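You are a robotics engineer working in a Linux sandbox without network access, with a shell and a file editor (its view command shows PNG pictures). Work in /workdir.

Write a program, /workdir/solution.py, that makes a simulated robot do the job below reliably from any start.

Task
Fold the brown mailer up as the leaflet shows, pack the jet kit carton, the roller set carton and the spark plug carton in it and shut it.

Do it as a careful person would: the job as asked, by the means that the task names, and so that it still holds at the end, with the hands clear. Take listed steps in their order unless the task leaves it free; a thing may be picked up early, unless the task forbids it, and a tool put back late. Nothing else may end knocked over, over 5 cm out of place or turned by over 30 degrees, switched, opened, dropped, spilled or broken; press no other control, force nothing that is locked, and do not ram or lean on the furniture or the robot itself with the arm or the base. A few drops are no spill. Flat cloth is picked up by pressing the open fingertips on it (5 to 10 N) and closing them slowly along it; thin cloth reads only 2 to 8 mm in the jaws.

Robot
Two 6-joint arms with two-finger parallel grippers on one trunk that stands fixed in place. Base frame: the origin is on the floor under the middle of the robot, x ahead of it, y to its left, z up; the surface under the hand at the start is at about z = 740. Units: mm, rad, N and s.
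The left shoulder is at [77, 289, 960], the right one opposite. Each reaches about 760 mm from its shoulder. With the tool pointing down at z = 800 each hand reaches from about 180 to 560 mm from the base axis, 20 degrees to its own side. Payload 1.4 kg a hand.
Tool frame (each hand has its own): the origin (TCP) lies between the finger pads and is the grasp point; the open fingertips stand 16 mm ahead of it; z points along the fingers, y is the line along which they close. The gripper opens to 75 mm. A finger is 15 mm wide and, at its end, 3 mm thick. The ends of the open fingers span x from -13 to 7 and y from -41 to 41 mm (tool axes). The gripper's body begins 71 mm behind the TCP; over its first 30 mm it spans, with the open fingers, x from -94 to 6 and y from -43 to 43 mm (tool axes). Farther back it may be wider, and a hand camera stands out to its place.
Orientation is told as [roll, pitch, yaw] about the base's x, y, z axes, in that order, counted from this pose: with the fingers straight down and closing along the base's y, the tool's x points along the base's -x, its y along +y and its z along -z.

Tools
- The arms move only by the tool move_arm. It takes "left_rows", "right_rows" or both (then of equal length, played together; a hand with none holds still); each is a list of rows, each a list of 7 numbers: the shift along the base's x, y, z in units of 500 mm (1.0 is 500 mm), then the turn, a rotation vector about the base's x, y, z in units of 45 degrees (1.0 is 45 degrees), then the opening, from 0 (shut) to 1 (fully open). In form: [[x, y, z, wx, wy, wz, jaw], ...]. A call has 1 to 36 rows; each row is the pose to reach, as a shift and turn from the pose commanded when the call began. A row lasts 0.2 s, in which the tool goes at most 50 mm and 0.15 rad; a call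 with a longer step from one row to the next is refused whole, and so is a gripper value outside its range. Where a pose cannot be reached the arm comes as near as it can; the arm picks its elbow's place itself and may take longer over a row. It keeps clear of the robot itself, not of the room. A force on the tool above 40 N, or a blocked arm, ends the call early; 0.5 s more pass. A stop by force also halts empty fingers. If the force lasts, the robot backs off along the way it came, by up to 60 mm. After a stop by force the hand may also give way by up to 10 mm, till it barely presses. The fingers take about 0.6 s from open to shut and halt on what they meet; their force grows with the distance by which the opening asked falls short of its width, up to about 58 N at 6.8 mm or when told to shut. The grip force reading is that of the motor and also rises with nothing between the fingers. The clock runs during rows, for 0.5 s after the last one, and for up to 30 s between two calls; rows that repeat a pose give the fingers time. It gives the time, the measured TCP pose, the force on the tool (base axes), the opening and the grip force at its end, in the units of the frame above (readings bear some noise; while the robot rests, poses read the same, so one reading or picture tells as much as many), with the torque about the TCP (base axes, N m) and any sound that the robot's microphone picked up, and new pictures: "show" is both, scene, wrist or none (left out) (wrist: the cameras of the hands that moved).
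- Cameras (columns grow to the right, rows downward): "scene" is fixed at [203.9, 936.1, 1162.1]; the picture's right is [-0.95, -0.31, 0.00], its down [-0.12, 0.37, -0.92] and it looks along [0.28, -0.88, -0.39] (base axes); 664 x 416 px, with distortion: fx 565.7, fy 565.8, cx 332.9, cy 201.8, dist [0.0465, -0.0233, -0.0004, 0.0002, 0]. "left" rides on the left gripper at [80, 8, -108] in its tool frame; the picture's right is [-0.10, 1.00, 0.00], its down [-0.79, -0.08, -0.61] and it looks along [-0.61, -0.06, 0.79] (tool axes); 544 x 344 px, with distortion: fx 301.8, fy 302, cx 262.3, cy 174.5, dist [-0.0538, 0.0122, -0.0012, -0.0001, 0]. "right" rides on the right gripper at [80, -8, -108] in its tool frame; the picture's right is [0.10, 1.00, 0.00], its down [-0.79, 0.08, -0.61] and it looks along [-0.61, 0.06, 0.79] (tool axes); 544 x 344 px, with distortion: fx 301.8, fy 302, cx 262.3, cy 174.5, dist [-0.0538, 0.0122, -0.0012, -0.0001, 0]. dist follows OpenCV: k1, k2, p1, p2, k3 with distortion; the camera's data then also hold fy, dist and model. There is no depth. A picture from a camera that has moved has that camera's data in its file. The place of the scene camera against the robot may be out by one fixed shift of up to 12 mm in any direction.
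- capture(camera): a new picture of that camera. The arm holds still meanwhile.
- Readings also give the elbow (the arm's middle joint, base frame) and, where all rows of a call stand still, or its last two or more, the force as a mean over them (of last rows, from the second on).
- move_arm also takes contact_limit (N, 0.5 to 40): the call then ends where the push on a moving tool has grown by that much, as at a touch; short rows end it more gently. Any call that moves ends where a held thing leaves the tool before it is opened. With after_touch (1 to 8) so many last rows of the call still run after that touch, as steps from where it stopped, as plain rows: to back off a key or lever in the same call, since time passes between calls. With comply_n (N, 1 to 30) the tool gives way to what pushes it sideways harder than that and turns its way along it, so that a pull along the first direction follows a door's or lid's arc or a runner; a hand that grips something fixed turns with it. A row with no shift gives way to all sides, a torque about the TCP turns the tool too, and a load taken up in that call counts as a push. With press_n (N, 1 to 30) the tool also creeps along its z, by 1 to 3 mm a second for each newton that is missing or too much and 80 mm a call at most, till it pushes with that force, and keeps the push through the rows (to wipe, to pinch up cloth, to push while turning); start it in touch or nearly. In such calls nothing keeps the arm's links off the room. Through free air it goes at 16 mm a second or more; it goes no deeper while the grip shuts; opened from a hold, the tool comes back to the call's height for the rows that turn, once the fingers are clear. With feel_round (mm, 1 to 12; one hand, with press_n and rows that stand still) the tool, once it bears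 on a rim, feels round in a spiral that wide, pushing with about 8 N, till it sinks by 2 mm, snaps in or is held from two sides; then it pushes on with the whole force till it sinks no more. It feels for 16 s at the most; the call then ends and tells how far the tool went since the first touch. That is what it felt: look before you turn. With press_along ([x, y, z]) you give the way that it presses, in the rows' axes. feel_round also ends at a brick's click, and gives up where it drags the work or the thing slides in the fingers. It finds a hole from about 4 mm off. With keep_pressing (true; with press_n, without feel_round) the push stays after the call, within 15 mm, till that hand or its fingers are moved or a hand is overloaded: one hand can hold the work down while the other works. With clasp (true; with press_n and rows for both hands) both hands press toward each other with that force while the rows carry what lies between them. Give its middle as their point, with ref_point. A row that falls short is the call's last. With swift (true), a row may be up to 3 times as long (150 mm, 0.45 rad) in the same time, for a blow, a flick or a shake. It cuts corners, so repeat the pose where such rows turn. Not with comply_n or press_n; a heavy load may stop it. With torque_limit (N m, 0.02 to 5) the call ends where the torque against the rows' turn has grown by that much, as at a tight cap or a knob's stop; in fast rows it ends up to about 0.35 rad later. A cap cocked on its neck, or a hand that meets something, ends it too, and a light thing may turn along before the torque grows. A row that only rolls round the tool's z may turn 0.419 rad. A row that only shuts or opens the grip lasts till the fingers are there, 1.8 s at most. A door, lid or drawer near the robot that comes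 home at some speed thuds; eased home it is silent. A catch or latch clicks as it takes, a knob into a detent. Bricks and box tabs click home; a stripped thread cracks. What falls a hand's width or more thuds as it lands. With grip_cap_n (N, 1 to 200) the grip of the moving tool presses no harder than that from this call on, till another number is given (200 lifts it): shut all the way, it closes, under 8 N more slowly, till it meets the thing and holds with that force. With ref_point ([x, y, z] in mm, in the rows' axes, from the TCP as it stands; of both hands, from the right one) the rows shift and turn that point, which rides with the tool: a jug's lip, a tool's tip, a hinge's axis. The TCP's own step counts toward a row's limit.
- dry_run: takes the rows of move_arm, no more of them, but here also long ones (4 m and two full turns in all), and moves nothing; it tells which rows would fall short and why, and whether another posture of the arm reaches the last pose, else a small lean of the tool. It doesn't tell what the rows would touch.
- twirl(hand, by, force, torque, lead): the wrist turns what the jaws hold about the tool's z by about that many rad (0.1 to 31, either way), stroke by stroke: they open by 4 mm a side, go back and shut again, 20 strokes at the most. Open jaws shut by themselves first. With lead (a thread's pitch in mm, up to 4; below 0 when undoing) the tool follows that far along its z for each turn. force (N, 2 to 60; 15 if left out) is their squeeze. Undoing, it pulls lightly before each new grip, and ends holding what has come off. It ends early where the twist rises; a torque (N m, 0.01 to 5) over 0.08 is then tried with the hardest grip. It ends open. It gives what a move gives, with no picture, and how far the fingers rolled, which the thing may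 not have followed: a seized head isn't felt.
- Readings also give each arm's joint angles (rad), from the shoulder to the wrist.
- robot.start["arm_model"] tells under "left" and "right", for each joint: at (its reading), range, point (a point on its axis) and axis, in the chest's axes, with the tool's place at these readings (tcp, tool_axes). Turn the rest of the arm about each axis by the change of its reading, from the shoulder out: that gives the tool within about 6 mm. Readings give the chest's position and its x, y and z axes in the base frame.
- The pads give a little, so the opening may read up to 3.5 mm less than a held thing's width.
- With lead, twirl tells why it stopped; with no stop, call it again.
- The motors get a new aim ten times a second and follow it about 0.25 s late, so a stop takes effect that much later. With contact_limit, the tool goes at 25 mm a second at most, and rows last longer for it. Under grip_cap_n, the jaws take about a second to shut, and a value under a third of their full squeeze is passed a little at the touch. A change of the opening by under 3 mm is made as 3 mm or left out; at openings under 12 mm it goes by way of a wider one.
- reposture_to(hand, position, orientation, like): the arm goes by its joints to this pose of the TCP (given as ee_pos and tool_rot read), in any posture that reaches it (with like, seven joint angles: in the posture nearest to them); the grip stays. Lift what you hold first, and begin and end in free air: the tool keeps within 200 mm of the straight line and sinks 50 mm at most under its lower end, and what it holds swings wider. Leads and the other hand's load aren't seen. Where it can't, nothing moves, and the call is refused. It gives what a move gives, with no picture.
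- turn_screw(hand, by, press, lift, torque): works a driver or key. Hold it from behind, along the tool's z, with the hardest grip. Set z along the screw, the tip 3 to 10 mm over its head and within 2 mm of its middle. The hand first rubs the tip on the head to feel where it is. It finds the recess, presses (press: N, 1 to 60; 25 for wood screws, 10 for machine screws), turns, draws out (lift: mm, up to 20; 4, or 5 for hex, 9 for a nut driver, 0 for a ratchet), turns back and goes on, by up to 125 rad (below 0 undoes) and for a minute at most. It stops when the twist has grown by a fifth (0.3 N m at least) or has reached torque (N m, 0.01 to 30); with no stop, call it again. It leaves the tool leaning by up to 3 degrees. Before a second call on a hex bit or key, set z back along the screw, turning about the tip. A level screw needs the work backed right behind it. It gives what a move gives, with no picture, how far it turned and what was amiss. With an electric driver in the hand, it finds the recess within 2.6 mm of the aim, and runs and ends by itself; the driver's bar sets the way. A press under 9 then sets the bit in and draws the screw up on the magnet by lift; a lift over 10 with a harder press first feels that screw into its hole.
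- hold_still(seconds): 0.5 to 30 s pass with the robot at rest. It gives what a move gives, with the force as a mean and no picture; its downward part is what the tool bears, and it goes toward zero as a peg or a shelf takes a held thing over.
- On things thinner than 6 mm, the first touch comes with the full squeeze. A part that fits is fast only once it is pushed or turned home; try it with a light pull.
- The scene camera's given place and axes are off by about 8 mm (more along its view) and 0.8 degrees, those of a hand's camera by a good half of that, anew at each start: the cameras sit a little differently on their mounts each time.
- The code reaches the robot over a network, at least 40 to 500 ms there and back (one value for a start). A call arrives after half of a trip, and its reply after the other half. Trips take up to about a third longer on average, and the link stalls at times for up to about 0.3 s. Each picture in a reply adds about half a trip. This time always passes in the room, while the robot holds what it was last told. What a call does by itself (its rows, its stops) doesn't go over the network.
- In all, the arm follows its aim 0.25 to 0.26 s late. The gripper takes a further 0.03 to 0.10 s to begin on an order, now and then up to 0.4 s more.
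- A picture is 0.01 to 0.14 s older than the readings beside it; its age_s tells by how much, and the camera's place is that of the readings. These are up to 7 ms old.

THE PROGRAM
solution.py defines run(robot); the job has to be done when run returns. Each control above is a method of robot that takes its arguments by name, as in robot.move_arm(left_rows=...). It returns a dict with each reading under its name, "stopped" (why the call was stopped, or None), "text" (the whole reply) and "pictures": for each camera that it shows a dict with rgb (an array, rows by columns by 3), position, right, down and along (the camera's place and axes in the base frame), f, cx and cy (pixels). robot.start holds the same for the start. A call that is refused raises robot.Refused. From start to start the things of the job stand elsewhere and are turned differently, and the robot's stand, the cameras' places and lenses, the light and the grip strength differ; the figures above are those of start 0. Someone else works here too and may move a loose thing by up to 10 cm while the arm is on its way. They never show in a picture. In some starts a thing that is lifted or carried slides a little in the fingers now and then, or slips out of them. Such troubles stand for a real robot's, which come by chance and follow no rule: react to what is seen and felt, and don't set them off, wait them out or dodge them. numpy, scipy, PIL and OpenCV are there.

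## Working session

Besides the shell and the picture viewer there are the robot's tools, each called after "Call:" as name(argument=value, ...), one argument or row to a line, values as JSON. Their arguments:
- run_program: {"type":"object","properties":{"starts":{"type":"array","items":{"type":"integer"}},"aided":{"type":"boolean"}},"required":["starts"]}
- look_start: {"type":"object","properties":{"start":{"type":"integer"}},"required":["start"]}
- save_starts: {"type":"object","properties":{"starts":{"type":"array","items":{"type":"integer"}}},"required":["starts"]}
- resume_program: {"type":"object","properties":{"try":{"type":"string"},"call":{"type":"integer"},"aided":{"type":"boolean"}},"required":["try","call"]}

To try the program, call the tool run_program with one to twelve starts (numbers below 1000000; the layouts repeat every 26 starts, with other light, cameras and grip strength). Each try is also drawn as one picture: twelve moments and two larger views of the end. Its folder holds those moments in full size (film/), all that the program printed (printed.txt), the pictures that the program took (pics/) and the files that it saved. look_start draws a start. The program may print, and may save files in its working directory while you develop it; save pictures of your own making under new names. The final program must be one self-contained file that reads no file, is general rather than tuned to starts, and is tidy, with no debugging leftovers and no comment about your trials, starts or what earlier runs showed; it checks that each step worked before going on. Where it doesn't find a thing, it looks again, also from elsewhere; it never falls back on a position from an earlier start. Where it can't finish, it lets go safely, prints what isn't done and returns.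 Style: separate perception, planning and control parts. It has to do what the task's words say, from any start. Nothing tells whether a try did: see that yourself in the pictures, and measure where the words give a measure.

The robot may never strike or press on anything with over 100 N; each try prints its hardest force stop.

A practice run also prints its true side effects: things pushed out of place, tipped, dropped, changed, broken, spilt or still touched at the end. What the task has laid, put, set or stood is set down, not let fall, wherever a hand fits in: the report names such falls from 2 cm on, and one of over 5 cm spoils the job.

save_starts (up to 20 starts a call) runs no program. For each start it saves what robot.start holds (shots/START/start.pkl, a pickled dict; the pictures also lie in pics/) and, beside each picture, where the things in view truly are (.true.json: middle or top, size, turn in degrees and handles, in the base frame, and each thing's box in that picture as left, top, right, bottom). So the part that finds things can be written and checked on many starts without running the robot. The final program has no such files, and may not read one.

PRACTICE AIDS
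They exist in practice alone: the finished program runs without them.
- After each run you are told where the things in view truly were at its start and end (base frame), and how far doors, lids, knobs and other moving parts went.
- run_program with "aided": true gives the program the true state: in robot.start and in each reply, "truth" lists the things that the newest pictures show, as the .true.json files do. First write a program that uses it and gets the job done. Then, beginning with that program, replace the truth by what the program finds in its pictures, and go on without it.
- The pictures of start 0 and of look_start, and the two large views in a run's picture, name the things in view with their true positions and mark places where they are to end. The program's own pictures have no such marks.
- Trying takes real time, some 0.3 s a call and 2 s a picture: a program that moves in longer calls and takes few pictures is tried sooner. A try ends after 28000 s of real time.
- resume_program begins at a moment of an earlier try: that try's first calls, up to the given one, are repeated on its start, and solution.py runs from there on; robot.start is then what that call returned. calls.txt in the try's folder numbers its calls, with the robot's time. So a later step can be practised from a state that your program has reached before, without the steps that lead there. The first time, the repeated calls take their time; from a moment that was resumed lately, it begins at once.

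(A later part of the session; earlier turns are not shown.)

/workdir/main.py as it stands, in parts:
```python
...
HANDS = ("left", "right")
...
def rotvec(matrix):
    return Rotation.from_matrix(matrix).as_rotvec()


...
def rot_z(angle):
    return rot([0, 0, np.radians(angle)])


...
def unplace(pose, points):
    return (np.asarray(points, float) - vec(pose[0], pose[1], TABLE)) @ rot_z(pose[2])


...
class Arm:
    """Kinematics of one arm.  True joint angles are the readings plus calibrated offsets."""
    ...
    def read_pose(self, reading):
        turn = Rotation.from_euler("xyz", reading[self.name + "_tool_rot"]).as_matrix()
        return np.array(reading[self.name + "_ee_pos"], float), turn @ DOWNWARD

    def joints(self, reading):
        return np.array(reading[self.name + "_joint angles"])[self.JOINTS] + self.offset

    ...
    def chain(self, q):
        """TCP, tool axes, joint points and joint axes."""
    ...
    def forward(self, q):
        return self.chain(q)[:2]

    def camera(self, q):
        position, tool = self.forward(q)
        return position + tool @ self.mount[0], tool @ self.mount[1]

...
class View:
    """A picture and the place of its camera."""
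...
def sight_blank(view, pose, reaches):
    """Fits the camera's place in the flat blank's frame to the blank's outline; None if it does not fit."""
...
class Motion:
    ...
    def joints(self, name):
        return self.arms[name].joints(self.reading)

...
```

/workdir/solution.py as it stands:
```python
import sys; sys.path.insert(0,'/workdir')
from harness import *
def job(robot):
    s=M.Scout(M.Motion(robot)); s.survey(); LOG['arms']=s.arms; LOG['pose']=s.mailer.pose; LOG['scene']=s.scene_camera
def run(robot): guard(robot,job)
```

Call:
run_program(
  starts=[26,28,31,35,36,40,49],
  aided=true,
)

```text
start 26: the program ran to its end; ended at 113 s after 67 calls; force stops 0; side effects: none; picture: runs/055_start26/film.png
truly, at the start (base frame, mm): brown mailer middle [437.0, -18.0, 741.0], turned -115.0 degrees; jet kit carton middle [391.0, 440.0, 748.0], turned 58.0 degrees; brown mailer inside top [441.0, -19.0, 743.0], turned -115.0 degrees; roller set carton middle [488.0, -307.0, 749.0], turned 85.0 degrees; spark plug carton middle [394.0, -336.0, 750.0], turned -95.0 degrees; brown mailer right wall top middle [362.0, -181.0, 741.0], turned to 0.0 degrees (shut 90.0, open 0.0); brown mailer right inner wall middle [346.0, -217.0, 741.0], turned to 0.0 degrees (shut 90.0, open 0.0); brown mailer right outer wall middle [379.0, -145.0, 741.0], turned to 0.0 degrees (shut 90.0, open 0.0); brown mailer front wall middle [349.0, 23.0, 741.0], turned to 0.0 degrees (shut 90.0, open 0.0); brown mailer left front ear middle [403.0, 139.0, 741.0], turned to -0.0 degrees (shut 90.0, open 0.0); brown mailer right front ear middle [296.0, -93.0, 741.0], turned to -0.0 degrees (shut 90.0, open 0.0); brown mailer right back ear middle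 [472.0, -174.0, 741.0], turned to 0.0 degrees (shut 90.0, open 0.0); brown mailer left outer wall middle [496.0, 109.0, 741.0], turned to 0.0 degrees (shut 90.0, open 0.0); brown mailer left wall top middle [513.0, 146.0, 741.0], turned to 0.0 degrees (shut 90.0, open 0.0); brown mailer back wall middle [526.0, -59.0, 741.0], turned to -0.0 degrees (shut 90.0, open 0.0); brown mailer right lid wing middle [564.0, -208.0, 741.0], turned to 0.0 degrees (shut 90.0, open 0.0)
truly, at the end (base frame, mm): brown mailer middle [437.0, -18.0, 741.0], turned -115.0 degrees; jet kit carton middle [391.0, 440.0, 748.0], turned 58.0 degrees; brown mailer inside top [441.0, -19.0, 743.0], turned -115.0 degrees; roller set carton middle [488.0, -307.0, 749.0], turned 85.0 degrees; spark plug carton middle [394.0, -336.0, 750.0], turned -95.0 degrees; brown mailer left inner wall middle [529.0, 181.0, 741.0], turned to 0.0 degrees (shut 90.0, open 0.0); brown mailer right inner wall middle [346.0, -217.0, 741.0], turned to 0.0 degrees (shut 90.0, open 0.0); brown mailer left wall top middle [513.0, 146.0, 741.0], turned to 0.0 degrees (shut 90.0, open 0.0); brown mailer right wall top middle [362.0, -181.0, 741.0], turned to 0.0 degrees (shut 90.0, open 0.0); brown mailer left front ear middle [403.0, 139.0, 741.0], turned to -0.0 degrees (shut 90.0, open 0.0); brown mailer right front ear middle [296.0, -93.0, 741.0], turned to -0.0 degrees (shut 90.0, open 0.0); brown mailer left outer wall middle [496.0, 109.0, 741.0], turned to 0.0 degrees (shut 90.0, open 0.0); brown mailer right outer wall middle [379.0, -145.0, 741.0], turned to 0.0 degrees (shut 90.0, open 0.0); brown mailer left back ear middle [579.0, 58.0, 741.0], turned to 0.0 degrees (shut 90.0, open 0.0); brown mailer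 right back ear middle [472.0, -174.0, 741.0], turned to 0.0 degrees (shut 90.0, open 0.0); brown mailer front wall middle [349.0, 23.0, 741.0], turned to 0.0 degrees (shut 90.0, open 0.0)
truly, parts that move: brown mailer right wall top turns from 90 (shut) to 0 (open) degrees: 0 at the start, 0 to 0 on the way, 0 at the end; brown mailer right inner wall turns from 90 (shut) to 0 (open) degrees: 0 at the start, 0 to 0 on the way, 0 at the end; brown mailer right outer wall turns from 90 (shut) to 0 (open) degrees: 0 at the start, 0 to 0 on the way, 0 at the end; brown mailer front wall turns from 90 (shut) to 0 (open) degrees: 0 at the start, 0 to 0 on the way, 0 at the end; brown mailer left front ear turns from 90 (shut) to 0 (open) degrees: -0 at the start, -0 to -0 on the way, -0 at the end; brown mailer right front ear turns from 90 (shut) to 0 (open) degrees: -0 at the start, -0 to -0 on the way, -0 at the end; brown mailer right back ear turns from 90 (shut) to 0 (open) degrees: 0 at the start, 0 to 0 on the way, 0 at the end; brown mailer left outer wall turns from 90 (shut) to 0 (open) degrees: 0 at the start, 0 to 0 on the way, 0 at the end
cal 27 24 0.71 [456.4 -12.1 -23.6]
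cal 27 27 0.73 [456.3 -12.  -23.6]
scene [ 10.   1. -14.]
t None calls 67 cpu 4 MB 139

start 28: the program ran to its end; ended at 121 s after 67 calls; force stops 0; side effects: none; picture: runs/055_start28/film.png
truly, at the start (base frame, mm): brown mailer middle [306.0, 158.0, 741.0], turned -70.0 degrees; jet kit carton middle [351.0, 485.0, 748.0], turned -101.0 degrees; brown mailer inside top [309.0, 159.0, 743.0], turned -70.0 degrees; roller set carton middle [490.0, -228.0, 749.0], turned 68.0 degrees; spark plug carton middle [300.0, -173.0, 750.0], turned -156.0 degrees; brown mailer right front ear middle [259.0, 5.0, 741.0], turned to -0.0 degrees (shut 90.0, open 0.0); brown mailer right wall top middle [368.0, -11.0, 741.0], turned to 0.0 degrees (shut 90.0, open 0.0); brown mailer right outer wall middle [354.0, 26.0, 741.0], turned to 0.0 degrees (shut 90.0, open 0.0); brown mailer right inner wall middle [381.0, -48.0, 741.0], turned to 0.0 degrees (shut 90.0, open 0.0); brown mailer left outer wall middle [257.0, 289.0, 741.0], turned to 0.0 degrees (shut 90.0, open 0.0); brown mailer left back ear middle [352.0, 311.0, 741.0], turned to 0.0 degrees (shut 90.0, open 0.0); brown mailer back wall middle [398.0, 192.0, 741.0], turned to -0.0 degrees (shut 90.0, open 0.0); brown mailer front wall middle [214.0, 124.0, 741.0], turned to 0.0 degrees (shut 90.0, open 0.0); brown mailer left wall top middle [244.0, 327.0, 741.0], turned to 0.0 degrees (shut 90.0, open 0.0); brown mailer left front ear middle [171.0, 244.0, 741.0], turned to -0.0 degrees (shut 90.0, open 0.0); brown mailer right back ear middle [440.0, 71.0, 741.0], turned to 0.0 degrees (shut 90.0, open 0.0)
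truly, at the end (base frame, mm): brown mailer middle [306.0, 158.0, 741.0], turned -70.0 degrees; jet kit carton middle [351.0, 485.0, 748.0], turned -101.0 degrees; brown mailer inside top [309.0, 159.0, 743.0], turned -70.0 degrees; roller set carton middle [490.0, -228.0, 749.0], turned 68.0 degrees; spark plug carton middle [300.0, -173.0, 750.0], turned -156.0 degrees; brown mailer right inner wall middle [381.0, -48.0, 741.0], turned to 0.0 degrees (shut 90.0, open 0.0); brown mailer left inner wall middle [230.0, 363.0, 741.0], turned to 0.0 degrees (shut 90.0, open 0.0); brown mailer right wall top middle [368.0, -11.0, 741.0], turned to 0.0 degrees (shut 90.0, open 0.0); brown mailer left wall top middle [244.0, 327.0, 741.0], turned to 0.0 degrees (shut 90.0, open 0.0); brown mailer right front ear middle [259.0, 5.0, 741.0], turned to -0.0 degrees (shut 90.0, open 0.0); brown mailer right outer wall middle [354.0, 26.0, 741.0], turned to 0.0 degrees (shut 90.0, open 0.0); brown mailer left front ear middle [171.0, 244.0, 741.0], turned to -0.0 degrees (shut 90.0, open 0.0); brown mailer left outer wall middle [257.0, 289.0, 741.0], turned to 0.0 degrees (shut 90.0, open 0.0); brown mailer right back ear middle [440.0, 71.0, 741.0], turned to 0.0 degrees (shut 90.0, open 0.0); brown mailer left back ear middle [352.0, 311.0, 741.0], turned to 0.0 degrees (shut 90.0, open 0.0); brown mailer front wall middle [214.0, 124.0, 741.0], turned to 0.0 degrees (shut 90.0, open 0.0)
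truly, parts that move: brown mailer right front ear turns from 90 (shut) to 0 (open) degrees: -0 at the start, -0 to -0 on the way, -0 at the end; brown mailer right wall top turns from 90 (shut) to 0 (open) degrees: 0 at the start, 0 to 0 on the way, 0 at the end; brown mailer right outer wall turns from 90 (shut) to 0 (open) degrees: 0 at the start, 0 to 0 on the way, 0 at the end; brown mailer right inner wall turns from 90 (shut) to 0 (open) degrees: 0 at the start, 0 to 0 on the way, 0 at the end; brown mailer left outer wall turns from 90 (shut) to 0 (open) degrees: 0 at the start, 0 to 0 on the way, 0 at the end; brown mailer left back ear turns from 90 (shut) to 0 (open) degrees: 0 at the start, 0 to 0 on the way, 0 at the end; brown mailer back wall turns from 90 (shut) to 0 (open) degrees: -0 at the start, -0 to -0 on the way, -0 at the end; brown mailer front wall turns from 90 (shut) to 0 (open) degrees: 0 at the start, 0 to 0 on the way, 0 at the end
cal 27 25 0.7 [316.9 154.8  18.8]
cal 27 25 0.72 [317.3 155.1  19. ]
scene [ 21.   8. -15.]
t None calls 67 cpu 4 MB 139

start 31: the program ran to its end; ended at 90 s after 59 calls; force stops 1, the hardest at 48 N; side effects: none; picture: runs/055_start31/film.png
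truly, at the start (base frame, mm): brown mailer middle [422.0, -209.0, 741.0], turned -156.0 degrees; jet kit carton middle [600.0, 39.0, 748.0], turned 42.0 degrees; brown mailer inside top [423.0, -213.0, 743.0], turned -156.0 degrees; roller set carton middle [296.0, -501.0, 749.0], turned 129.0 degrees; spark plug carton middle [143.0, -460.0, 750.0], turned 156.0 degrees; brown mailer front wall middle [382.0, -120.0, 741.0], turned to 0.0 degrees (shut 90.0, open 0.0); brown mailer right front ear middle [266.0, -173.0, 741.0], turned to -0.0 degrees (shut 90.0, open 0.0); brown mailer left front ear middle [499.0, -69.0, 741.0], turned to -0.0 degrees (shut 90.0, open 0.0); brown mailer right outer wall middle [294.0, -266.0, 741.0], turned to 0.0 degrees (shut 90.0, open 0.0); brown mailer right lid wing middle [391.0, -436.0, 741.0], turned to 0.0 degrees (shut 90.0, open 0.0); brown mailer right wall top middle [257.0, -282.0, 741.0], turned to 0.0 degrees (shut 90.0, open 0.0); brown mailer right inner wall middle [221.0, -298.0, 741.0], turned to 0.0 degrees (shut 90.0, open 0.0); brown mailer right back ear middle [344.0, -349.0, 741.0], turned to 0.0 degrees (shut 90.0, open 0.0); brown mailer left outer wall middle [550.0, -153.0, 741.0], turned to 0.0 degrees (shut 90.0, open 0.0); brown mailer left wall top middle [586.0, -136.0, 741.0], turned to 0.0 degrees (shut 90.0, open 0.0); brown mailer back wall middle [461.0, -299.0, 741.0], turned to -0.0 degrees (shut 90.0, open 0.0)
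truly, at the end (base frame, mm): brown mailer middle [440.0, -136.0, 742.0], turned -165.0 degrees; jet kit carton middle [608.0, 49.0, 748.0], turned 41.0 degrees; brown mailer inside top [441.0, -140.0, 743.0], turned -165.0 degrees; roller set carton middle [296.0, -501.0, 749.0], turned 129.0 degrees; spark plug carton middle [143.0, -460.0, 750.0], turned 156.0 degrees; brown mailer left front ear middle [539.0, -10.0, 742.0], turned to 0.2 degrees (shut 90.0, open 0.0); brown mailer front wall middle [415.0, -41.0, 742.0], turned to -0.0 degrees (shut 90.0, open 0.0); brown mailer right back ear middle [341.0, -262.0, 742.0], turned to 0.0 degrees (shut 90.0, open 0.0); brown mailer right lid wing middle [373.0, -354.0, 742.0], turned to 0.0 degrees (shut 90.0, open 0.0); brown mailer right wall top middle [266.0, -181.0, 742.0], turned to -0.0 degrees (shut 90.0, open 0.0); brown mailer right outer wall middle [304.0, -171.0, 742.0], turned to -0.0 degrees (shut 90.0, open 0.0); brown mailer right inner wall middle [228.0, -191.0, 742.0], turned to 0.0 degrees (shut 90.0, open 0.0); brown mailer right front ear middle [292.0, -75.0, 742.0], turned to 0.1 degrees (shut 90.0, open 0.0); brown mailer back wall middle [465.0, -231.0, 742.0], turned to 0.0 degrees (shut 90.0, open 0.0); brown mailer left outer wall middle [575.0, -100.0, 742.0], turned to -0.0 degrees (shut 90.0, open 0.0); brown mailer lid middle [489.0, -324.0, 742.0], turned to -0.0 degrees (shut 90.0, open 0.0)
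truly, parts that move: brown mailer front wall turns from 90 (shut) to 0 (open) degrees: 0 at the start, 0 to 0.1 on the way, -0 at the end; brown mailer right front ear turns from 90 (shut) to 0 (open) degrees: -0 at the start, -0 to 0.1 on the way, 0.1 at the end; brown mailer left front ear turns from 90 (shut) to 0 (open) degrees: -0 at the start, -0 to 0.2 on the way, 0.2 at the end; brown mailer right outer wall turns from 90 (shut) to 0 (open) degrees: 0 at the start, 0 to 0 on the way, -0 at the end; brown mailer right lid wing turns from 90 (shut) to 0 (open) degrees: 0 at the start, 0 to 0 on the way, 0 at the end; brown mailer right wall top turns from 90 (shut) to 0 (open) degrees: 0 at the start, 0 to 0 on the way, -0 at the end; brown mailer right inner wall turns from 90 (shut) to 0 (open) degrees: 0 at the start, 0 to 0 on the way, 0 at the end; brown mailer right back ear turns from 90 (shut) to 0 (open) degrees: 0 at the start, 0 to 0.1 on the way, 0 at the end
 > 11 left hand out of reach, : row 11 (row 11: the arm would meet the other arm; short by 8.0 mm and 0.035 rad)
 > 13 left hand out of reach, : row 1 (row 1: the arm would meet the other arm; short by 11.0 mm and 0.052 rad)
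 > 21 left hand out of reach, : row 5 (row 5: the arm is stretched; short by 9.0 mm and 0.07 rad)
 > 25 left hand out of reach, : row 25 (row 25: the arm is stretched; short by 11.0 mm and 0.035 rad)
cal 27 12 1.93 [ 422.8 -172.9  -72.2]
cal 27 10 0.8 [ 419.2 -146.5  -75.3]
scene [159.  -6.  -9.]
 > 59 stops so far: 1, the hardest at 48 N
 > 59 stopped in row 11 (left hand): the force on the tool passed its limit at 48 N (the readings are from after the
, line 23, in <lambda>
    old=getattr(cls,name); setattr(cls,name,lambda *a,**k:f(old,*a,**k))
                                                          ~^^^^^^^^^^^^
  File "/workdir/harness.py", line 27, in _
    try: old(s,plans)
         ~~~^^^^^^^^^
  File "/workdir/main.py", line 637, in play
    raise Trouble(stop)
main.Trouble: stopped in row 11 (left hand): the force on the tool passed its limit at 48 N (the readings are from after the stop); the commanded pose is now the measured one

t 90.2 calls 59 cpu 3 MB 138

start 35: the program ran to its end; ended at 96 s after 67 calls; force stops 0; side effects: none; picture: runs/055_start35/film.png
truly, at the start (base frame, mm): brown mailer middle [327.0, 144.0, 741.0], turned -121.0 degrees; jet kit carton middle [300.0, 447.0, 748.0], turned 141.0 degrees; brown mailer inside top [331.0, 142.0, 743.0], turned -121.0 degrees; roller set carton middle [396.0, -222.0, 749.0], turned -117.0 degrees; spark plug carton middle [232.0, -219.0, 750.0], turned -122.0 degrees; brown mailer right inner wall middle [215.0, -44.0, 741.0], turned to 0.0 degrees (shut 90.0, open 0.0); brown mailer right wall top middle [235.0, -10.0, 741.0], turned to 0.0 degrees (shut 90.0, open 0.0); brown mailer right outer wall middle [255.0, 24.0, 741.0], turned to 0.0 degrees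 (shut 90.0, open 0.0); brown mailer right back ear middle [345.0, -15.0, 741.0], turned to 0.0 degrees (shut 90.0, open 0.0); brown mailer right lid wing middle [433.0, -59.0, 741.0], turned to 0.0 degrees (shut 90.0, open 0.0); brown mailer right front ear middle [179.0, 84.0, 741.0], turned to -0.0 degrees (shut 90.0, open 0.0); brown mailer left front ear middle [310.0, 303.0, 741.0], turned to -0.0 degrees (shut 90.0, open 0.0); brown mailer front wall middle [244.0, 194.0, 741.0], turned to 0.0 degrees (shut 90.0, open 0.0); brown mailer left outer wall middle [400.0, 264.0, 741.0], turned to 0.0 degrees (shut 90.0, open 0.0); brown mailer back wall middle [412.0, 93.0, 741.0], turned to -0.0 degrees (shut 90.0, open 0.0); brown mailer left wall top middle [420.0, 298.0, 741.0], turned to 0.0 degrees (shut 90.0, open 0.0)
truly, at the end (base frame, mm): brown mailer middle [327.0, 144.0, 741.0], turned -121.0 degrees; jet kit carton middle [300.0, 447.0, 748.0], turned 141.0 degrees; brown mailer inside top [331.0, 142.0, 743.0], turned -121.0 degrees; roller set carton middle [396.0, -222.0, 749.0], turned -117.0 degrees; spark plug carton middle [232.0, -219.0, 750.0], turned -122.0 degrees; brown mailer left inner wall middle [440.0, 332.0, 741.0], turned to 0.0 degrees (shut 90.0, open 0.0); brown mailer right inner wall middle [215.0, -44.0, 741.0], turned to 0.0 degrees (shut 90.0, open 0.0); brown mailer left wall top middle [420.0, 298.0, 741.0], turned to 0.0 degrees (shut 90.0, open 0.0); brown mailer right wall top middle [235.0, -10.0, 741.0], turned to 0.0 degrees (shut 90.0, open 0.0); brown mailer left front ear middle [310.0, 303.0, 741.0], turned to -0.0 degrees (shut 90.0, open 0.0); brown mailer left outer wall middle [400.0, 264.0, 741.0], turned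 to 0.0 degrees (shut 90.0, open 0.0); brown mailer right front ear middle [179.0, 84.0, 741.0], turned to -0.0 degrees (shut 90.0, open 0.0); brown mailer right outer wall middle [255.0, 24.0, 741.0], turned to 0.0 degrees (shut 90.0, open 0.0); brown mailer right back ear middle [345.0, -15.0, 741.0], turned to 0.0 degrees (shut 90.0, open 0.0); brown mailer left back ear middle [476.0, 203.0, 741.0], turned to 0.0 degrees (shut 90.0, open 0.0); brown mailer front wall middle [244.0, 194.0, 741.0], turned to 0.0 degrees (shut 90.0, open 0.0)
truly, parts that move: brown mailer right inner wall turns from 90 (shut) to 0 (open) degrees: 0 at the start, 0 to 0 on the way, 0 at the end; brown mailer right wall top turns from 90 (shut) to 0 (open) degrees: 0 at the start, 0 to 0 on the way, 0 at the end; brown mailer right outer wall turns from 90 (shut) to 0 (open) degrees: 0 at the start, 0 to 0 on the way, 0 at the end; brown mailer right back ear turns from 90 (shut) to 0 (open) degrees: 0 at the start, 0 to 0 on the way, 0 at the end; brown mailer right lid wing turns from 90 (shut) to 0 (open) degrees: 0 at the start, 0 to 0 on the way, 0 at the end; brown mailer right front ear turns from 90 (shut) to 0 (open) degrees: -0 at the start, -0 to -0 on the way, -0 at the end; brown mailer left front ear turns from 90 (shut) to 0 (open) degrees: -0 at the start, -0 to -0 on the way, -0 at the end; brown mailer front wall turns from 90 (shut) to 0 (open) degrees: 0 at the start, 0 to 0 on the way, 0 at the end
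cal 27 27 0.6 [325.4 141.1 -31.4]
cal 27 27 0.6 [325.4 141.1 -31.4]
scene [  3.   4. -12.]
t None calls 67 cpu 4 MB 138

start 36: the program ran to its end; ended at 99 s after 65 calls; force stops 0; side effects: none; picture: runs/055_start36/film.png
truly, at the start (base frame, mm): brown mailer middle [470.0, -240.0, 741.0], turned -174.0 degrees; jet kit carton middle [655.0, -77.0, 748.0], turned 132.0 degrees; brown mailer inside top [470.0, -244.0, 743.0], turned -174.0 degrees; roller set carton middle [276.0, -589.0, 749.0], turned -102.0 degrees; spark plug carton middle [60.0, -501.0, 750.0], turned -164.0 degrees; brown mailer right back ear middle [353.0, -350.0, 741.0], turned to 0.0 degrees (shut 90.0, open 0.0); brown mailer right wall top middle [291.0, -259.0, 741.0], turned to 0.0 degrees (shut 90.0, open 0.0); brown mailer right outer wall middle [331.0, -255.0, 741.0], turned to 0.0 degrees (shut 90.0, open 0.0); brown mailer right lid wing middle [371.0, -446.0, 741.0], turned to 0.0 degrees (shut 90.0, open 0.0); brown mailer right inner wall middle [252.0, -263.0, 741.0], turned to 0.0 degrees (shut 90.0, open 0.0); brown mailer back wall middle [480.0, -338.0, 741.0], turned to -0.0 degrees (shut 90.0, open 0.0); brown mailer right front ear middle [333.0, -157.0, 741.0], turned to -0.0 degrees (shut 90.0, open 0.0); brown mailer lid middle [490.0, -434.0, 741.0], turned to -0.0 degrees (shut 90.0, open 0.0); brown mailer front wall middle [460.0, -143.0, 741.0], turned to 0.0 degrees (shut 90.0, open 0.0); brown mailer tuck flap middle [499.0, -526.0, 741.0], turned to -0.0 degrees (shut 90.0, open 0.0); brown mailer left back ear middle [607.0, -323.0, 741.0], turned to 0.0 degrees (shut 90.0, open 0.0)
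truly, at the end (base frame, mm): brown mailer middle [470.0, -240.0, 741.0], turned -174.0 degrees; jet kit carton middle [655.0, -77.0, 748.0], turned 132.0 degrees; brown mailer inside top [470.0, -244.0, 743.0], turned -174.0 degrees; roller set carton middle [276.0, -589.0, 749.0], turned -102.0 degrees; spark plug carton middle [60.0, -501.0, 750.0], turned -164.0 degrees; brown mailer right inner wall middle [252.0, -263.0, 741.0], turned to 0.0 degrees (shut 90.0, open 0.0); brown mailer left front ear middle [587.0, -131.0, 741.0], turned to -0.0 degrees (shut 90.0, open 0.0); brown mailer right wall top middle [291.0, -259.0, 741.0], turned to 0.0 degrees (shut 90.0, open 0.0); brown mailer right front ear middle [333.0, -157.0, 741.0], turned to -0.0 degrees (shut 90.0, open 0.0); brown mailer right outer wall middle [331.0, -255.0, 741.0], turned to 0.0 degrees (shut 90.0, open 0.0); brown mailer left inner wall middle [688.0, -218.0, 741.0], turned to 0.0 degrees (shut 90.0, open 0.0); brown mailer left wall top middle [649.0, -222.0, 741.0], turned to 0.0 degrees (shut 90.0, open 0.0); brown mailer left outer wall middle [609.0, -226.0, 741.0], turned to 0.0 degrees (shut 90.0, open 0.0); brown mailer front wall middle [460.0, -143.0, 741.0], turned to 0.0 degrees (shut 90.0, open 0.0); brown mailer right back ear middle [353.0, -350.0, 741.0], turned to 0.0 degrees (shut 90.0, open 0.0); brown mailer left back ear middle [607.0, -323.0, 741.0], turned to 0.0 degrees (shut 90.0, open 0.0)
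truly, parts that move: brown mailer right back ear turns from 90 (shut) to 0 (open) degrees: 0 at the start, 0 to 0 on the way, 0 at the end; brown mailer right wall top turns from 90 (shut) to 0 (open) degrees: 0 at the start, 0 to 0 on the way, 0 at the end; brown mailer right outer wall turns from 90 (shut) to 0 (open) degrees: 0 at the start, 0 to 0 on the way, 0 at the end; brown mailer right lid wing turns from 90 (shut) to 0 (open) degrees: 0 at the start, 0 to 0 on the way, 0 at the end; brown mailer right inner wall turns from 90 (shut) to 0 (open) degrees: 0 at the start, 0 to 0 on the way, 0 at the end; brown mailer back wall turns from 90 (shut) to 0 (open) degrees: -0 at the start, -0 to -0 on the way, -0 at the end; brown mailer right front ear turns from 90 (shut) to 0 (open) degrees: -0 at the start, -0 to -0 on the way, -0 at the end; brown mailer lid turns from 90 (shut) to 0 (open) degrees: -0 at the start, -0 to -0 on the way, -0 at the end
cal 26 20 0.33 [ 473.9 -229.8  -82.6]
cal 26 25 0.35 [ 474.1 -231.   -82.7]
scene [-17.  16.   2.]
t None calls 65 cpu 4 MB 137

start 40: the program ran to its end; ended at 118 s after 65 calls; force stops 0; side effects: none; picture: runs/055_start40/film.png
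truly, at the start (base frame, mm): brown mailer middle [302.0, 62.0, 741.0], turned -115.0 degrees; jet kit carton middle [305.0, 448.0, 748.0], turned -37.0 degrees; brown mailer inside top [306.0, 60.0, 743.0], turned -115.0 degrees; roller set carton middle [411.0, -315.0, 749.0], turned -15.0 degrees; spark plug carton middle [272.0, -277.0, 750.0], turned 59.0 degrees; brown mailer right back ear middle [334.0, -95.0, 741.0], turned to 0.0 degrees (shut 90.0, open 0.0); brown mailer left outer wall middle [362.0, 188.0, 741.0], turned to 0.0 degrees (shut 90.0, open 0.0); brown mailer right wall top middle [225.0, -101.0, 741.0], turned to 0.0 degrees (shut 90.0, open 0.0); brown mailer right outer wall middle [242.0, -65.0, 741.0], turned to 0.0 degrees (shut 90.0, open 0.0); brown mailer front wall middle [214.0, 104.0, 741.0], turned to 0.0 degrees (shut 90.0, open 0.0); brown mailer right inner wall middle [208.0, -136.0, 741.0], turned to 0.0 degrees (shut 90.0, open 0.0); brown mailer left front ear middle [269.0, 219.0, 741.0], turned to -0.0 degrees (shut 90.0, open 0.0); brown mailer right lid wing middle [426.0, -130.0, 741.0], turned to 0.0 degrees (shut 90.0, open 0.0); brown mailer left wall top middle [379.0, 224.0, 741.0], turned to 0.0 degrees (shut 90.0, open 0.0); brown mailer back wall middle [391.0, 20.0, 741.0], turned to -0.0 degrees (shut 90.0, open 0.0); brown mailer left back ear middle [444.0, 135.0, 741.0], turned to 0.0 degrees (shut 90.0, open 0.0)
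truly, at the end (base frame, mm): brown mailer middle [302.0, 62.0, 741.0], turned -115.0 degrees; jet kit carton middle [305.0, 448.0, 748.0], turned -37.0 degrees; brown mailer inside top [306.0, 60.0, 743.0], turned -115.0 degrees; roller set carton middle [411.0, -315.0, 749.0], turned -15.0 degrees; spark plug carton middle [272.0, -277.0, 750.0], turned 59.0 degrees; brown mailer right inner wall middle [208.0, -136.0, 741.0], turned to 0.0 degrees (shut 90.0, open 0.0); brown mailer left inner wall middle [396.0, 260.0, 741.0], turned to 0.0 degrees (shut 90.0, open 0.0); brown mailer right wall top middle [225.0, -101.0, 741.0], turned to 0.0 degrees (shut 90.0, open 0.0); brown mailer left wall top middle [379.0, 224.0, 741.0], turned to 0.0 degrees (shut 90.0, open 0.0); brown mailer right front ear middle [160.0, -12.0, 741.0], turned to -0.0 degrees (shut 90.0, open 0.0); brown mailer right outer wall middle [242.0, -65.0, 741.0], turned to 0.0 degrees (shut 90.0, open 0.0); brown mailer left front ear middle [269.0, 219.0, 741.0], turned to -0.0 degrees (shut 90.0, open 0.0); brown mailer left outer wall middle [362.0, 188.0, 741.0], turned to 0.0 degrees (shut 90.0, open 0.0); brown mailer right back ear middle [334.0, -95.0, 741.0], turned to 0.0 degrees (shut 90.0, open 0.0); brown mailer left back ear middle [444.0, 135.0, 741.0], turned to 0.0 degrees (shut 90.0, open 0.0); brown mailer front wall middle [214.0, 104.0, 741.0], turned to 0.0 degrees (shut 90.0, open 0.0)
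truly, parts that move: brown mailer right back ear turns from 90 (shut) to 0 (open) degrees: 0 at the start, 0 to 0 on the way, 0 at the end; brown mailer left outer wall turns from 90 (shut) to 0 (open) degrees: 0 at the start, 0 to 0 on the way, 0 at the end; brown mailer right wall top turns from 90 (shut) to 0 (open) degrees: 0 at the start, 0 to 0 on the way, 0 at the end; brown mailer right outer wall turns from 90 (shut) to 0 (open) degrees: 0 at the start, 0 to 0 on the way, 0 at the end; brown mailer front wall turns from 90 (shut) to 0 (open) degrees: 0 at the start, 0 to 0 on the way, 0 at the end; brown mailer right inner wall turns from 90 (shut) to 0 (open) degrees: 0 at the start, 0 to 0 on the way, 0 at the end; brown mailer left front ear turns from 90 (shut) to 0 (open) degrees: -0 at the start, -0 to -0 on the way, -0 at the end; brown mailer right lid wing turns from 90 (shut) to 0 (open) degrees: 0 at the start, 0 to 0 on the way, 0 at the end
cal 26 26 0.64 [301.7  58.1 -26.2]
cal 26 26 0.63 [301.7  58.1 -26.2]
scene [-0.  5. -3.]
t None calls 65 cpu 4 MB 137

start 49: the program ran to its end; ended at 108 s after 67 calls; force stops 0; side effects: none; picture: runs/055_start49/film.png
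truly, at the start (base frame, mm): brown mailer middle [267.0, 151.0, 741.0], turned -48.0 degrees; jet kit carton middle [84.0, 501.0, 748.0], turned 167.0 degrees; brown mailer inside top [270.0, 154.0, 743.0], turned -48.0 degrees; roller set carton middle [547.0, -18.0, 749.0], turned -172.0 degrees; spark plug carton middle [407.0, -140.0, 750.0], turned -13.0 degrees; brown mailer right front ear middle [282.0, -8.0, 741.0], turned to -0.0 degrees (shut 90.0, open 0.0); brown mailer left back ear middle [253.0, 311.0, 741.0], turned to 0.0 degrees (shut 90.0, open 0.0); brown mailer back wall middle [340.0, 217.0, 741.0], turned to -0.0 degrees (shut 90.0, open 0.0); brown mailer right outer wall middle [361.0, 48.0, 741.0], turned to 0.0 degrees (shut 90.0, open 0.0); brown mailer right wall top middle [388.0, 18.0, 741.0], turned to 0.0 degrees (shut 90.0, open 0.0); brown mailer left lid wing middle [331.0, 371.0, 741.0], turned to 0.0 degrees (shut 90.0, open 0.0); brown mailer front wall middle [195.0, 86.0, 741.0], turned to 0.0 degrees (shut 90.0, open 0.0); brown mailer right inner wall middle [415.0, -11.0, 741.0], turned to 0.0 degrees (shut 90.0, open 0.0); brown mailer left outer wall middle [173.0, 255.0, 741.0], turned to 0.0 degrees (shut 90.0, open 0.0); brown mailer lid middle [411.0, 282.0, 741.0], turned to -0.0 degrees (shut 90.0, open 0.0); brown mailer left wall top middle [146.0, 284.0, 741.0], turned to 0.0 degrees (shut 90.0, open 0.0)
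truly, at the end (base frame, mm): brown mailer middle [267.0, 151.0, 741.0], turned -48.0 degrees; jet kit carton middle [84.0, 501.0, 748.0], turned 167.0 degrees; brown mailer inside top [270.0, 154.0, 743.0], turned -48.0 degrees; roller set carton middle [547.0, -18.0, 749.0], turned -172.0 degrees; spark plug carton middle [407.0, -140.0, 750.0], turned -13.0 degrees; brown mailer left back ear middle [253.0, 311.0, 741.0], turned to 0.0 degrees (shut 90.0, open 0.0); brown mailer left outer wall middle [173.0, 255.0, 741.0], turned to 0.0 degrees (shut 90.0, open 0.0); brown mailer left wall top middle [146.0, 284.0, 741.0], turned to 0.0 degrees (shut 90.0, open 0.0); brown mailer left inner wall middle [120.0, 313.0, 741.0], turned to 0.0 degrees (shut 90.0, open 0.0); brown mailer left lid wing middle [331.0, 371.0, 741.0], turned to 0.0 degrees (shut 90.0, open 0.0); brown mailer back wall middle [340.0, 217.0, 741.0], turned to -0.0 degrees (shut 90.0, open 0.0); brown mailer right inner wall middle [415.0, -11.0, 741.0], turned to 0.0 degrees (shut 90.0, open 0.0); brown mailer lid middle [411.0, 282.0, 741.0], turned to -0.0 degrees (shut 90.0, open 0.0); brown mailer right wall top middle [388.0, 18.0, 741.0], turned to 0.0 degrees (shut 90.0, open 0.0); brown mailer front wall middle [195.0, 86.0, 741.0], turned to 0.0 degrees (shut 90.0, open 0.0); brown mailer right front ear middle [282.0, -8.0, 741.0], turned to -0.0 degrees (shut 90.0, open 0.0)
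truly, parts that move: brown mailer right front ear turns from 90 (shut) to 0 (open) degrees: -0 at the start, -0 to -0 on the way, -0 at the end; brown mailer left back ear turns from 90 (shut) to 0 (open) degrees: 0 at the start, 0 to 0 on the way, 0 at the end; brown mailer back wall turns from 90 (shut) to 0 (open) degrees: -0 at the start, -0 to -0 on the way, -0 at the end; brown mailer right outer wall turns from 90 (shut) to 0 (open) degrees: 0 at the start, 0 to 0 on the way, 0 at the end; brown mailer right wall top turns from 90 (shut) to 0 (open) degrees: 0 at the start, 0 to 0 on the way, 0 at the end; brown mailer left lid wing turns from 90 (shut) to 0 (open) degrees: 0 at the start, 0 to 0 on the way, 0 at the end; brown mailer front wall turns from 90 (shut) to 0 (open) degrees: 0 at the start, 0 to 0 on the way, 0 at the end; brown mailer right inner wall turns from 90 (shut) to 0 (open) degrees: 0 at the start, 0 to 0 on the way, 0 at the end
cal 27 24 0.52 [266.7 151.2  41.6]
cal 27 27 0.52 [266.5 150.2  41.6]
scene [-14.  -3. -13.]
t None calls 67 cpu 4 MB 138
```

```bash
cd /workdir
cat > tools.py <<'E'
import sys,pickle,glob; sys.path.insert(0,'/workdir')
from main import *
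import main as M
np.set_printoptions(precision=1,suppress=True,linewidth=200)
def log(run): return pickle.load(open(f'/workdir/runs/{run}/log.pkl','rb'))
def views(run):
    out=[]
    with open(f'/workdir/runs/{run}/views.pkl','rb') as f:
        while True:
            try: d=pickle.load(f)
            except EOFError: return out
            d['pic']['rgb']=cv2.imdecode(d['pic']['rgb'],1); v=View(d['cam'],d['pic'],d['eye'],d['axes'],d['joints']); v.hidden=cv2.imdecode(d['hidden'],0); v.d=d; out.append(v)
def runs(p): return [r.split('/')[-1] for r in sorted(glob.glob(f'/workdir/runs/{p}*'))]
def montage(ims,n,f='/workdir/tmp/a.png'):
    h=max(i.shape[0] for i in ims); w=max(i.shape[1] for i in ims); ims=[cv2.copyMakeBorder(i,0,h-i.shape[0],0,w-i.shape[1],0) for i in ims]
    ims+=[0*ims[0]]*(-len(ims)%n); cv2.imwrite(f,np.vstack([np.hstack(ims[i:i+n]) for i in range(0,len(ims),n)])[...,::-1])
E
cat > tmp/fr.py <<'E'
import sys; sys.path.insert(0,'/workdir')
from tools import *
L=log('055_start31'); st=pickle.load(open('shots/31/start.pkl','rb')); a=Arm(st,'left')
for m in L['moves'][3:13]:
    if 'left' in m['plans']: print(m['call'],len(m['plans']['left']),(a.read_pose(m['r'])[0]-a.forward(m['plans']['left'][-1][:6])[0]),'reach' in m['text'],end='; ')
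print()
for run in runs('055'):
    if '31' in run: continue
    L=log(run)
    for h in HANDS:
        a=L['arms'][h]; a.offset=np.zeros(6); E=[];S=[];G=[]; lag=np.zeros(6); prev=None
        for m in L['moves']:
            if h not in m['plans']: continue
            for r in m['plans'][h]:
                if prev is not None: lag=np.clip(lag+(r[:6]-prev)/.006,-1,1)
                prev=r[:6].astype(float)
            q=a.joints(m['r']); p,R,P,A=a.chain(q); E.append(q-prev); S.append(lag); G.append(np.cross(A,p-R[:,2]*80-P)@[0,0,-1.]/1000)
        E,S,G=map(np.array,(E,S,G)); out=[]
        for j in range(6):
            X=np.c_[S[:,j],np.ones(len(S))]; c=np.linalg.lstsq(X,E[:,j],rcond=1e-2)[0]; out.append([c[0]*1e3,c[1]*1e3,np.std(E[:,j]-X@c)*1e3])
        print(run[-2:],h[0],*np.array(out).T.round().astype(int))
E
python3 tmp/fr.py
```

```text
9 6 [ 1.3 -0.1  1.2] False; 11 11 [4.7 6.1 6.5] False; 13 8 [  17.5 -105.7 -127. ] False; 15 7 [  21.6 -129.9  -62.7] False; 17 8 [  19.5 -132.7  -80.7] False; 19 10 [  17.5 -106.  -134.8] False; 21 9 [  18.7  -69.8 -160.1] False; 23 13 [  19.5  -70.9 -159.5] False; 25 13 [ 78.8 -54.7 -54.9] False; 27 11 [  52.6  -61.7 -121.5] False; 
26 l [-1 -8 -5 -5 -4 -2] [ 1 -3  4 -3  1 -1] [ 4  7 15  8  3  3]
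26 r [-3 -4 -1 -3 -4 -4] [-2  1  0 -2 -1 -1] [5 4 7 6 4 4]
28 l [-4 -3 -3 -2 -3 -3] [ 0  0  2 -3  1 -1] [4 4 4 3 4 5]
28 r [-1 -5  1 -3 -2 -2] [ 0  1  0 -2  1 -1] [2 3 6 5 4 3]
35 l [-1 -5 -5 -5 -3 -3] [ 1 -2  4  0  0  1] [ 2  6 11  7  2  3]
35 r [-1 -4 -6 -1 -5 -2] [ 1 -3  3  1  1  1] [2 4 4 4 3 3]
36 l [ -2 -10   0  -3  -2  -4] [ 0  0 -3  2  0  0] [ 2  7 18 11  4  2]
36 r [-3 -3 -4 -4 -2 -4] [-1  0  0  0  0 -1] [3 3 6 4 2 2]
40 l [-3 -5 -1 -1 -3 -3] [-2 -1  1 -1  0 -1] [4 5 7 5 5 4]
40 r [-3 -5 -5 -2 -4 -3] [ 0  1  0 -1  1  1] [4 6 9 6 3 4]
49 l [-2 -3 -2 -1 -4 -3] [ 0 -2  1  0  0  1] [4 3 4 4 2 4]
49 r [-1 -7 -5 -1 -1 -3] [ 0 -1  4 -3  0  1] [2 4 8 6 3 4]
```

```bash
cd /workdir && cat > tmp/fr.py <<'E'
import sys; sys.path.insert(0,'/workdir')
from tools import *
C=open('runs/055_start31/calls.txt').read().split('\n'); print(C[9:14],C[19:21])
for run in runs('055'):
    if '31' in run: continue
    L=log(run); V={v.d['call']:v for v in views(run)}
    for h in HANDS:
        a=L['arms'][h]; a.offset=np.zeros(6); E=[];S=[];G=[];D=[]; lag=np.zeros(6); prev=None
        for m in L['moves']:
            if h not in m['plans']: continue
            for r in m['plans'][h]:
                if prev is not None: lag=np.clip(lag+(r[:6]-prev)/.006,-1,1); vel=r[:6]-prev
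                prev=r[:6].astype(float)
            v=V.get(m['call']+1)
            if v and v.camera==h:
                q=v.joints; p,R,P,A=a.chain(q); E.append(q-prev); D.append(q-a.joints(m['r'])); S.append(lag); G.append(np.cross(A,p-R[:,2]*80-P)@[0,0,-1.]/1000)
        E,S,G,D=map(np.array,(E,S,G,D)); out=[]
        for j in range(6):
            X=np.c_[S[:,j],G[:,j]]; c=np.linalg.lstsq(X,E[:,j],rcond=1e-2)[0]; out.append([c[0]*1e3,c[1]*[80,80,80,10,10,10][j],np.std(E[:,j]-X@c)*1e3,D[:,j].std()*1e3])
        print(run[-2:],h[0],*np.array(out).T.round().astype(int))
        if run[-2:]=='26' and h=='left': print((E[:,2]*1e3).round(),S[:,2])
E
python3 tmp/fr.py
```

```text
['10 10.3 s capture', '11 13.1 s move_arm', '12 13.2 s capture', '13 14.0 s move_arm', '14 14.0 s capture'] ['20 21.2 s capture', '21 22.8 s move_arm']
26 l [-1 -8 -5 -7 -4 -2] [0 0 1 0 0 0] [ 4  7 15  8  3  3] [0 0 0 0 0 0]
[ 11.  -4.  -4.  26. -14.  -9.  -2.   8.   7.   4.  -2.   1.  54. -10.   3.  -9.  10.] [ 1. -1. -1. -1.  1.  1.  1. -1. -1.  1.  1. -1. -1.  1. -1. -1.  1.]
26 r [-1 -5 -2 -1 -5 -3] [0 0 0 1 0 0] [3 4 7 6 3 3] [0 0 0 0 0 0]
28 l [-4 -3 -3 -2 -4 -3] [0 0 1 0 0 0] [4 4 4 3 3 5] [0 0 0 0 0 0]
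28 r [-1 -5  1 -4 -2 -2] [0 0 0 0 0 0] [3 4 4 3 3 3] [0 0 0 0 0 0]
35 l [-1 -5 -6 -3 -3 -2] [ 0 -1  1  1  0  1] [ 2  5 11  6  2  3] [0 0 0 0 0 0]
35 r [-1 -3 -5 -2 -3 -3] [ 0 -1  1  0  0 -1] [2 3 5 3 3 2] [0 0 0 0 0 0]
36 l [ -2 -10  -1  -3  -2  -5] [ 0  0 -1  0  0  0] [ 2  7 18 11  4  2] [0 0 0 0 0 0]
36 r [-2 -4 -6 -3 -2 -3] [0 0 0 0 0 0] [2 3 5 4 1 2] [0 0 0 0 0 0]
40 l [-2 -5 -1 -1 -2 -3] [0 0 0 0 0 1] [4 5 7 4 5 4] [0 0 0 0 0 0]
40 r [-3 -5 -5 -1 -5 -3] [0 0 0 0 0 0] [ 3  6 10  7  3  3] [0 0 0 0 0 0]
49 l [-3 -2 -2 -1 -4 -2] [ 0 -1  0  0  0 -1] [4 4 4 4 2 4] [0 0 0 0 0 0]
49 r [-1 -7 -7 -1  0 -4] [ 0  0  1  1  0 -1] [2 5 8 6 2 3] [0 0 0 0 0 0]
```

```bash
cd /workdir && cat > tmp/c2.py <<'E'
import sys; sys.path.insert(0,'/workdir')
from tools import *
for run in runs('055'):
    if '31' in run: continue
    L=log(run); V=views(run); arms=L['arms']; t=V[0].d['truth']['brown mailer']; tp=vec(*t['centre'][:2],t['yaw']+90)
    lags={}
    for h in HANDS:
        lag=np.zeros(6); prev=None
        for m in L['moves']:
            for r in m['plans'].get(h,[]):
                if prev is not None: lag=np.clip(lag+(r[:6]-prev)/.01,-1,1)
                prev=r[:6].astype(float)
            lags[h,m['call']+1]=lag
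    S=[s for s in (sight_blank(v,L['pose'],(6,3,2)) for v in V if v.camera!='scene') if s]
    for s in S:
        v=s.view; p,R,P,A=arms[v.camera].chain(v.joints); c=p+R@[-30,0,-100]
        g=np.cross(A,c-P)@-UP/1000*10
        g[:3]+=np.cross(A,P[3]-P)[:3]@-UP/1000*10; g[:2]+=np.cross(A,P[2]-P)[:2]@-UP/1000*12; v.g=g; v.lag=lags[v.camera,v.d['call']]
    out=[]
    for name,sg,sl,sc in(('base',1e-4,1e-4,1e-4),('grav',1,1e-4,1e-4),('lag',1e-4,1,1e-4),('ecc',1e-4,1e-4,1),('all',1,1,1e-4)):
        sp=np.tile([4.]*3+[.5]*3+[1.5]*3+[3.]*3+[sg*.2]*3+[sg*1.]*3+[sl*.3]*6+[sc]*6,2)
        def f(x,raw=False):
            rows=[]
            for s in S:
                v=s.view; a=arms[v.camera]; y=x[3:33] if v.camera=='left' else x[33:]
                p,R=a.forward(v.joints+np.radians(y[6:12]+y[12:18]*v.g+y[18:24]*v.lag+y[24:30]*np.sin(v.joints-a.home))); eye=p+R@(a.nominal_mount[0]+y[:3]); ax=R@rot(np.radians(y[3:6]))@a.nominal_mount[1]
                e=np.r_[unplace(x,eye)-s.eye,rotvec(rot_z(-x[2])@ax@s.axes.T)]
                if raw: rows.append(np.r_[e[:3]+np.cross(e[3:],s.axes@SIGHT_LINE*s.eye[2]),np.degrees(e[3:])])
                else: m=s.weight@e; rows.append(m/(1+m@m/25)**.25)
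            return np.array(rows) if raw else np.r_[np.ravel(rows),x[3:]/sp]
        r=least_squares(f,np.r_[L['pose'],np.zeros(60)],ftol=1e-4,x_scale=np.r_[1,1,1,sp]); x=r.x
        out.append(f"{name} {r.cost:.0f} {(x[:2]-tp[:2]).round()}")
        if name in('base','all'): out[-1]+=f" rms{np.sqrt((f(x,1)**2).mean(0))[:3]}"
    print(run[-2:],*out); np.set_printoptions(precision=2); print('   ',x[15:27],x[45:57]); np.set_printoptions(precision=1)
E
python3 tmp/c2.py
```

```text
Traceback (most recent call last):
  File "/workdir/tmp/c2.py", line 18, in <module>
    g[:3]+=np.cross(A,P[3]-P)[:3]@-UP/1000*10; g[:2]+=np.cross(A,P[2]-P)[:2]@-UP/1000*12; v.g=g; v.lag=lags[v.camera,v.d['call']]
                                                                                                       ~~~~^^^^^^^^^^^^^^^^^^^^^^
KeyError: ('right', 61)
```

```bash
cd /workdir && sed -i "s/lags\[h,m\['call'\]+1\]=lag/lags[h,m['call']+1]=lags[h,m['call']+2]=lag/" tmp/c2.py && python3 tmp/c2.py
```

```text
26 base 9 [ 9. -3.] rms[1.1 0.8 2.2] grav 8 [9. 0.] lag 8 [ 8. -2.] ecc 8 [ 9. -1.] all 7 [ 9. -1.] rms[0.9 0.5 2.1]
    [-0.    0.06  0.04 -0.02  0.43  0.03 -0.16  0.15  0.12  0.03 -0.02 -0.03] [ 0.    0.05 -0.04 -0.1   0.03  0.    0.02  0.01  0.02 -0.05 -0.02 -0.  ]
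28 base 3 [13.  3.] rms[0.3 0.1 0.1] grav 2 [13.  3.] lag 2 [12.  3.] ecc 2 [12.  2.] all 2 [13.  3.] rms[0.1 0.1 0.1]
    [-0.    0.02  0.01 -0.38  0.01 -0.03 -0.02  0.04 -0.06  0.03 -0.05  0.05] [ 0.    0.05  0.   -0.01  0.11 -0.    0.03  0.01 -0.    0.   -0.03  0.  ]
35 base 66 [-1. -2.] rms[1.5 1.5 0.9] grav 57 [-1. -1.] lag 56 [-1. -1.] ecc 52 [-0. -1.] all 52 [-1. -1.] rms[1.3 1.3 0.7]
    [ 0.    0.01  0.04  0.43 -0.2  -0.92 -0.09 -0.04  0.    0.03 -0.03 -0.06] [ 0.   -0.03 -0.01  0.28  0.06 -0.52 -0.03 -0.15 -0.14 -0.08 -0.12  0.  ]
36 base 16 [4. 3.] rms[1.6 1.6 0.8] grav 11 [3. 2.] lag 9 [4. 3.] ecc 8 [4. 3.] all 7 [4. 3.] rms[0.5 0.7 0.6]
    [-0.    0.04  0.04  0.26  0.04  0.02  0.    0.01 -0.02 -0.02 -0.01 -0.02] [-0.    0.    0.08  0.62  0.59 -0.08 -0.21  0.1  -0.14  0.02 -0.   -0.09]
40 base 59 [ 0. -2.] rms[1.6 1.5 1.2] grav 46 [-1. -2.] lag 47 [ 0. -2.] ecc 44 [ 0. -2.] all 41 [-0. -3.] rms[1.  1.3 1.3]
    [-0.    0.04 -0.06  0.37 -0.5  -0.57 -0.08  0.09 -0.05 -0.09 -0.07 -0.02] [ 0.    0.02  0.05  0.45  0.17  0.07 -0.04 -0.01 -0.01 -0.09 -0.13  0.1 ]
49 base 16 [0. 4.] rms[0.8 0.8 1.2] grav 11 [0. 5.] lag 11 [1. 4.] ecc 10 [0. 4.] all 8 [0. 4.] rms[0.5 0.6 1.1]
    [-0.    0.05  0.03  0.51  0.47 -0.05 -0.21 -0.01 -0.   -0.02 -0.02 -0.07] [-0.   -0.09 -0.11  0.12 -0.14 -0.    0.04  0.02 -0.04 -0.06 -0.01 -0.12]
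```

```bash
cd /workdir && python3 - <<'E'
s=open('tools.py').read()
s+='''def calviews(run):
    L=log(run); V=views(run)
    for v in V: v.eye,v.axes=L['scene'] if v.camera=='scene' else L['arms'][v.camera].camera(v.joints+L['arms'][v.camera].offset)
    return L,V
'''
open('tools.py','w').write(s)
E
sed -i "s/L=log(run); V=views(run);/L,V=calviews(run);/" tmp/c2.py && python3 tmp/c2.py
```

```text
26 base 170 [19.  6.] rms[2.1 2.9 2.2] grav 160 [18.  6.] lag 155 [20.  6.] ecc 155 [18.  5.] all 146 [19.  6.] rms[1.9 2.4 1.8]
    [ 0.    0.03  0.12 -0.1   0.85 -0.4  -0.11 -0.02  0.02 -0.08  0.21 -0.05] [-0.    0.07 -0.03 -0.45  0.23 -0.53 -0.07  0.09  0.02 -0.16 -0.02 -0.07]
28 base 91 [11. -3.] rms[1.6 1.4 1.6] grav 75 [11. -2.] lag 81 [11. -3.] ecc 65 [12. -2.] all 68 [11. -2.] rms[1.1 1.3 1.5]
    [ 0.    0.05 -0.08  0.61 -0.14  0.41 -0.13 -0.05 -0.05 -0.05 -0.14 -0.  ] [-0.   -0.04 -0.06  0.75 -0.23 -1.03 -0.04 -0.03 -0.08  0.04 -0.01  0.02]
35 base 90 [-2. -3.] rms[1.4 1.8 1.1] grav 81 [-1. -3.] lag 80 [-1. -3.] ecc 79 [-0. -3.] all 73 [-1. -4.] rms[1.2 1.6 1. ]
    [ 0.    0.    0.06  0.42 -0.35 -1.16 -0.09 -0.03  0.02  0.06 -0.04 -0.07] [-0.    0.01  0.07  0.32 -0.05 -0.5  -0.09 -0.11 -0.1  -0.03 -0.16 -0.04]
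36 base 62 [3. 9.] rms[1.7 1.8 1. ] grav 52 [2. 8.] lag 50 [3. 9.] ecc 42 [3. 8.] all 41 [3. 8.] rms[1.3 1.5 0.8]
    [ 0.    0.06  0.01  0.37 -0.12 -0.05 -0.07 -0.09 -0.04 -0.07 -0.04 -0.06] [-0.    0.06  0.04  0.29 -0.03 -0.17 -0.14 -0.08 -0.06 -0.02 -0.05 -0.04]
40 base 93 [-0. -4.] rms[1.5 1.9 1.3] grav 74 [-1. -5.] lag 75 [-0. -4.] ecc 69 [-0. -4.] all 66 [-1. -4.] rms[1.1 1.6 1.2]
    [ 0.    0.03 -0.03  0.4  -0.56 -0.78 -0.07  0.09 -0.03 -0.09 -0.06 -0.04] [-0.    0.03  0.08  0.51  0.88 -0.51 -0.12  0.   -0.   -0.05  0.02  0.01]
49 base 84 [-1. -0.] rms[1.8 1.7 0.9] grav 58 [-1.  0.] lag 74 [-0. -0.] ecc 66 [1. 1.] all 50 [-1.  1.] rms[1.1 1.5 0.7]
    [ 0.    0.04 -0.01  0.91  0.51 -0.33 -0.13 -0.03 -0.07 -0.01 -0.   -0.04] [ 0.   -0.04  0.02  0.68  1.13 -0.65 -0.05 -0.03 -0.03 -0.01  0.23 -0.  ]
```

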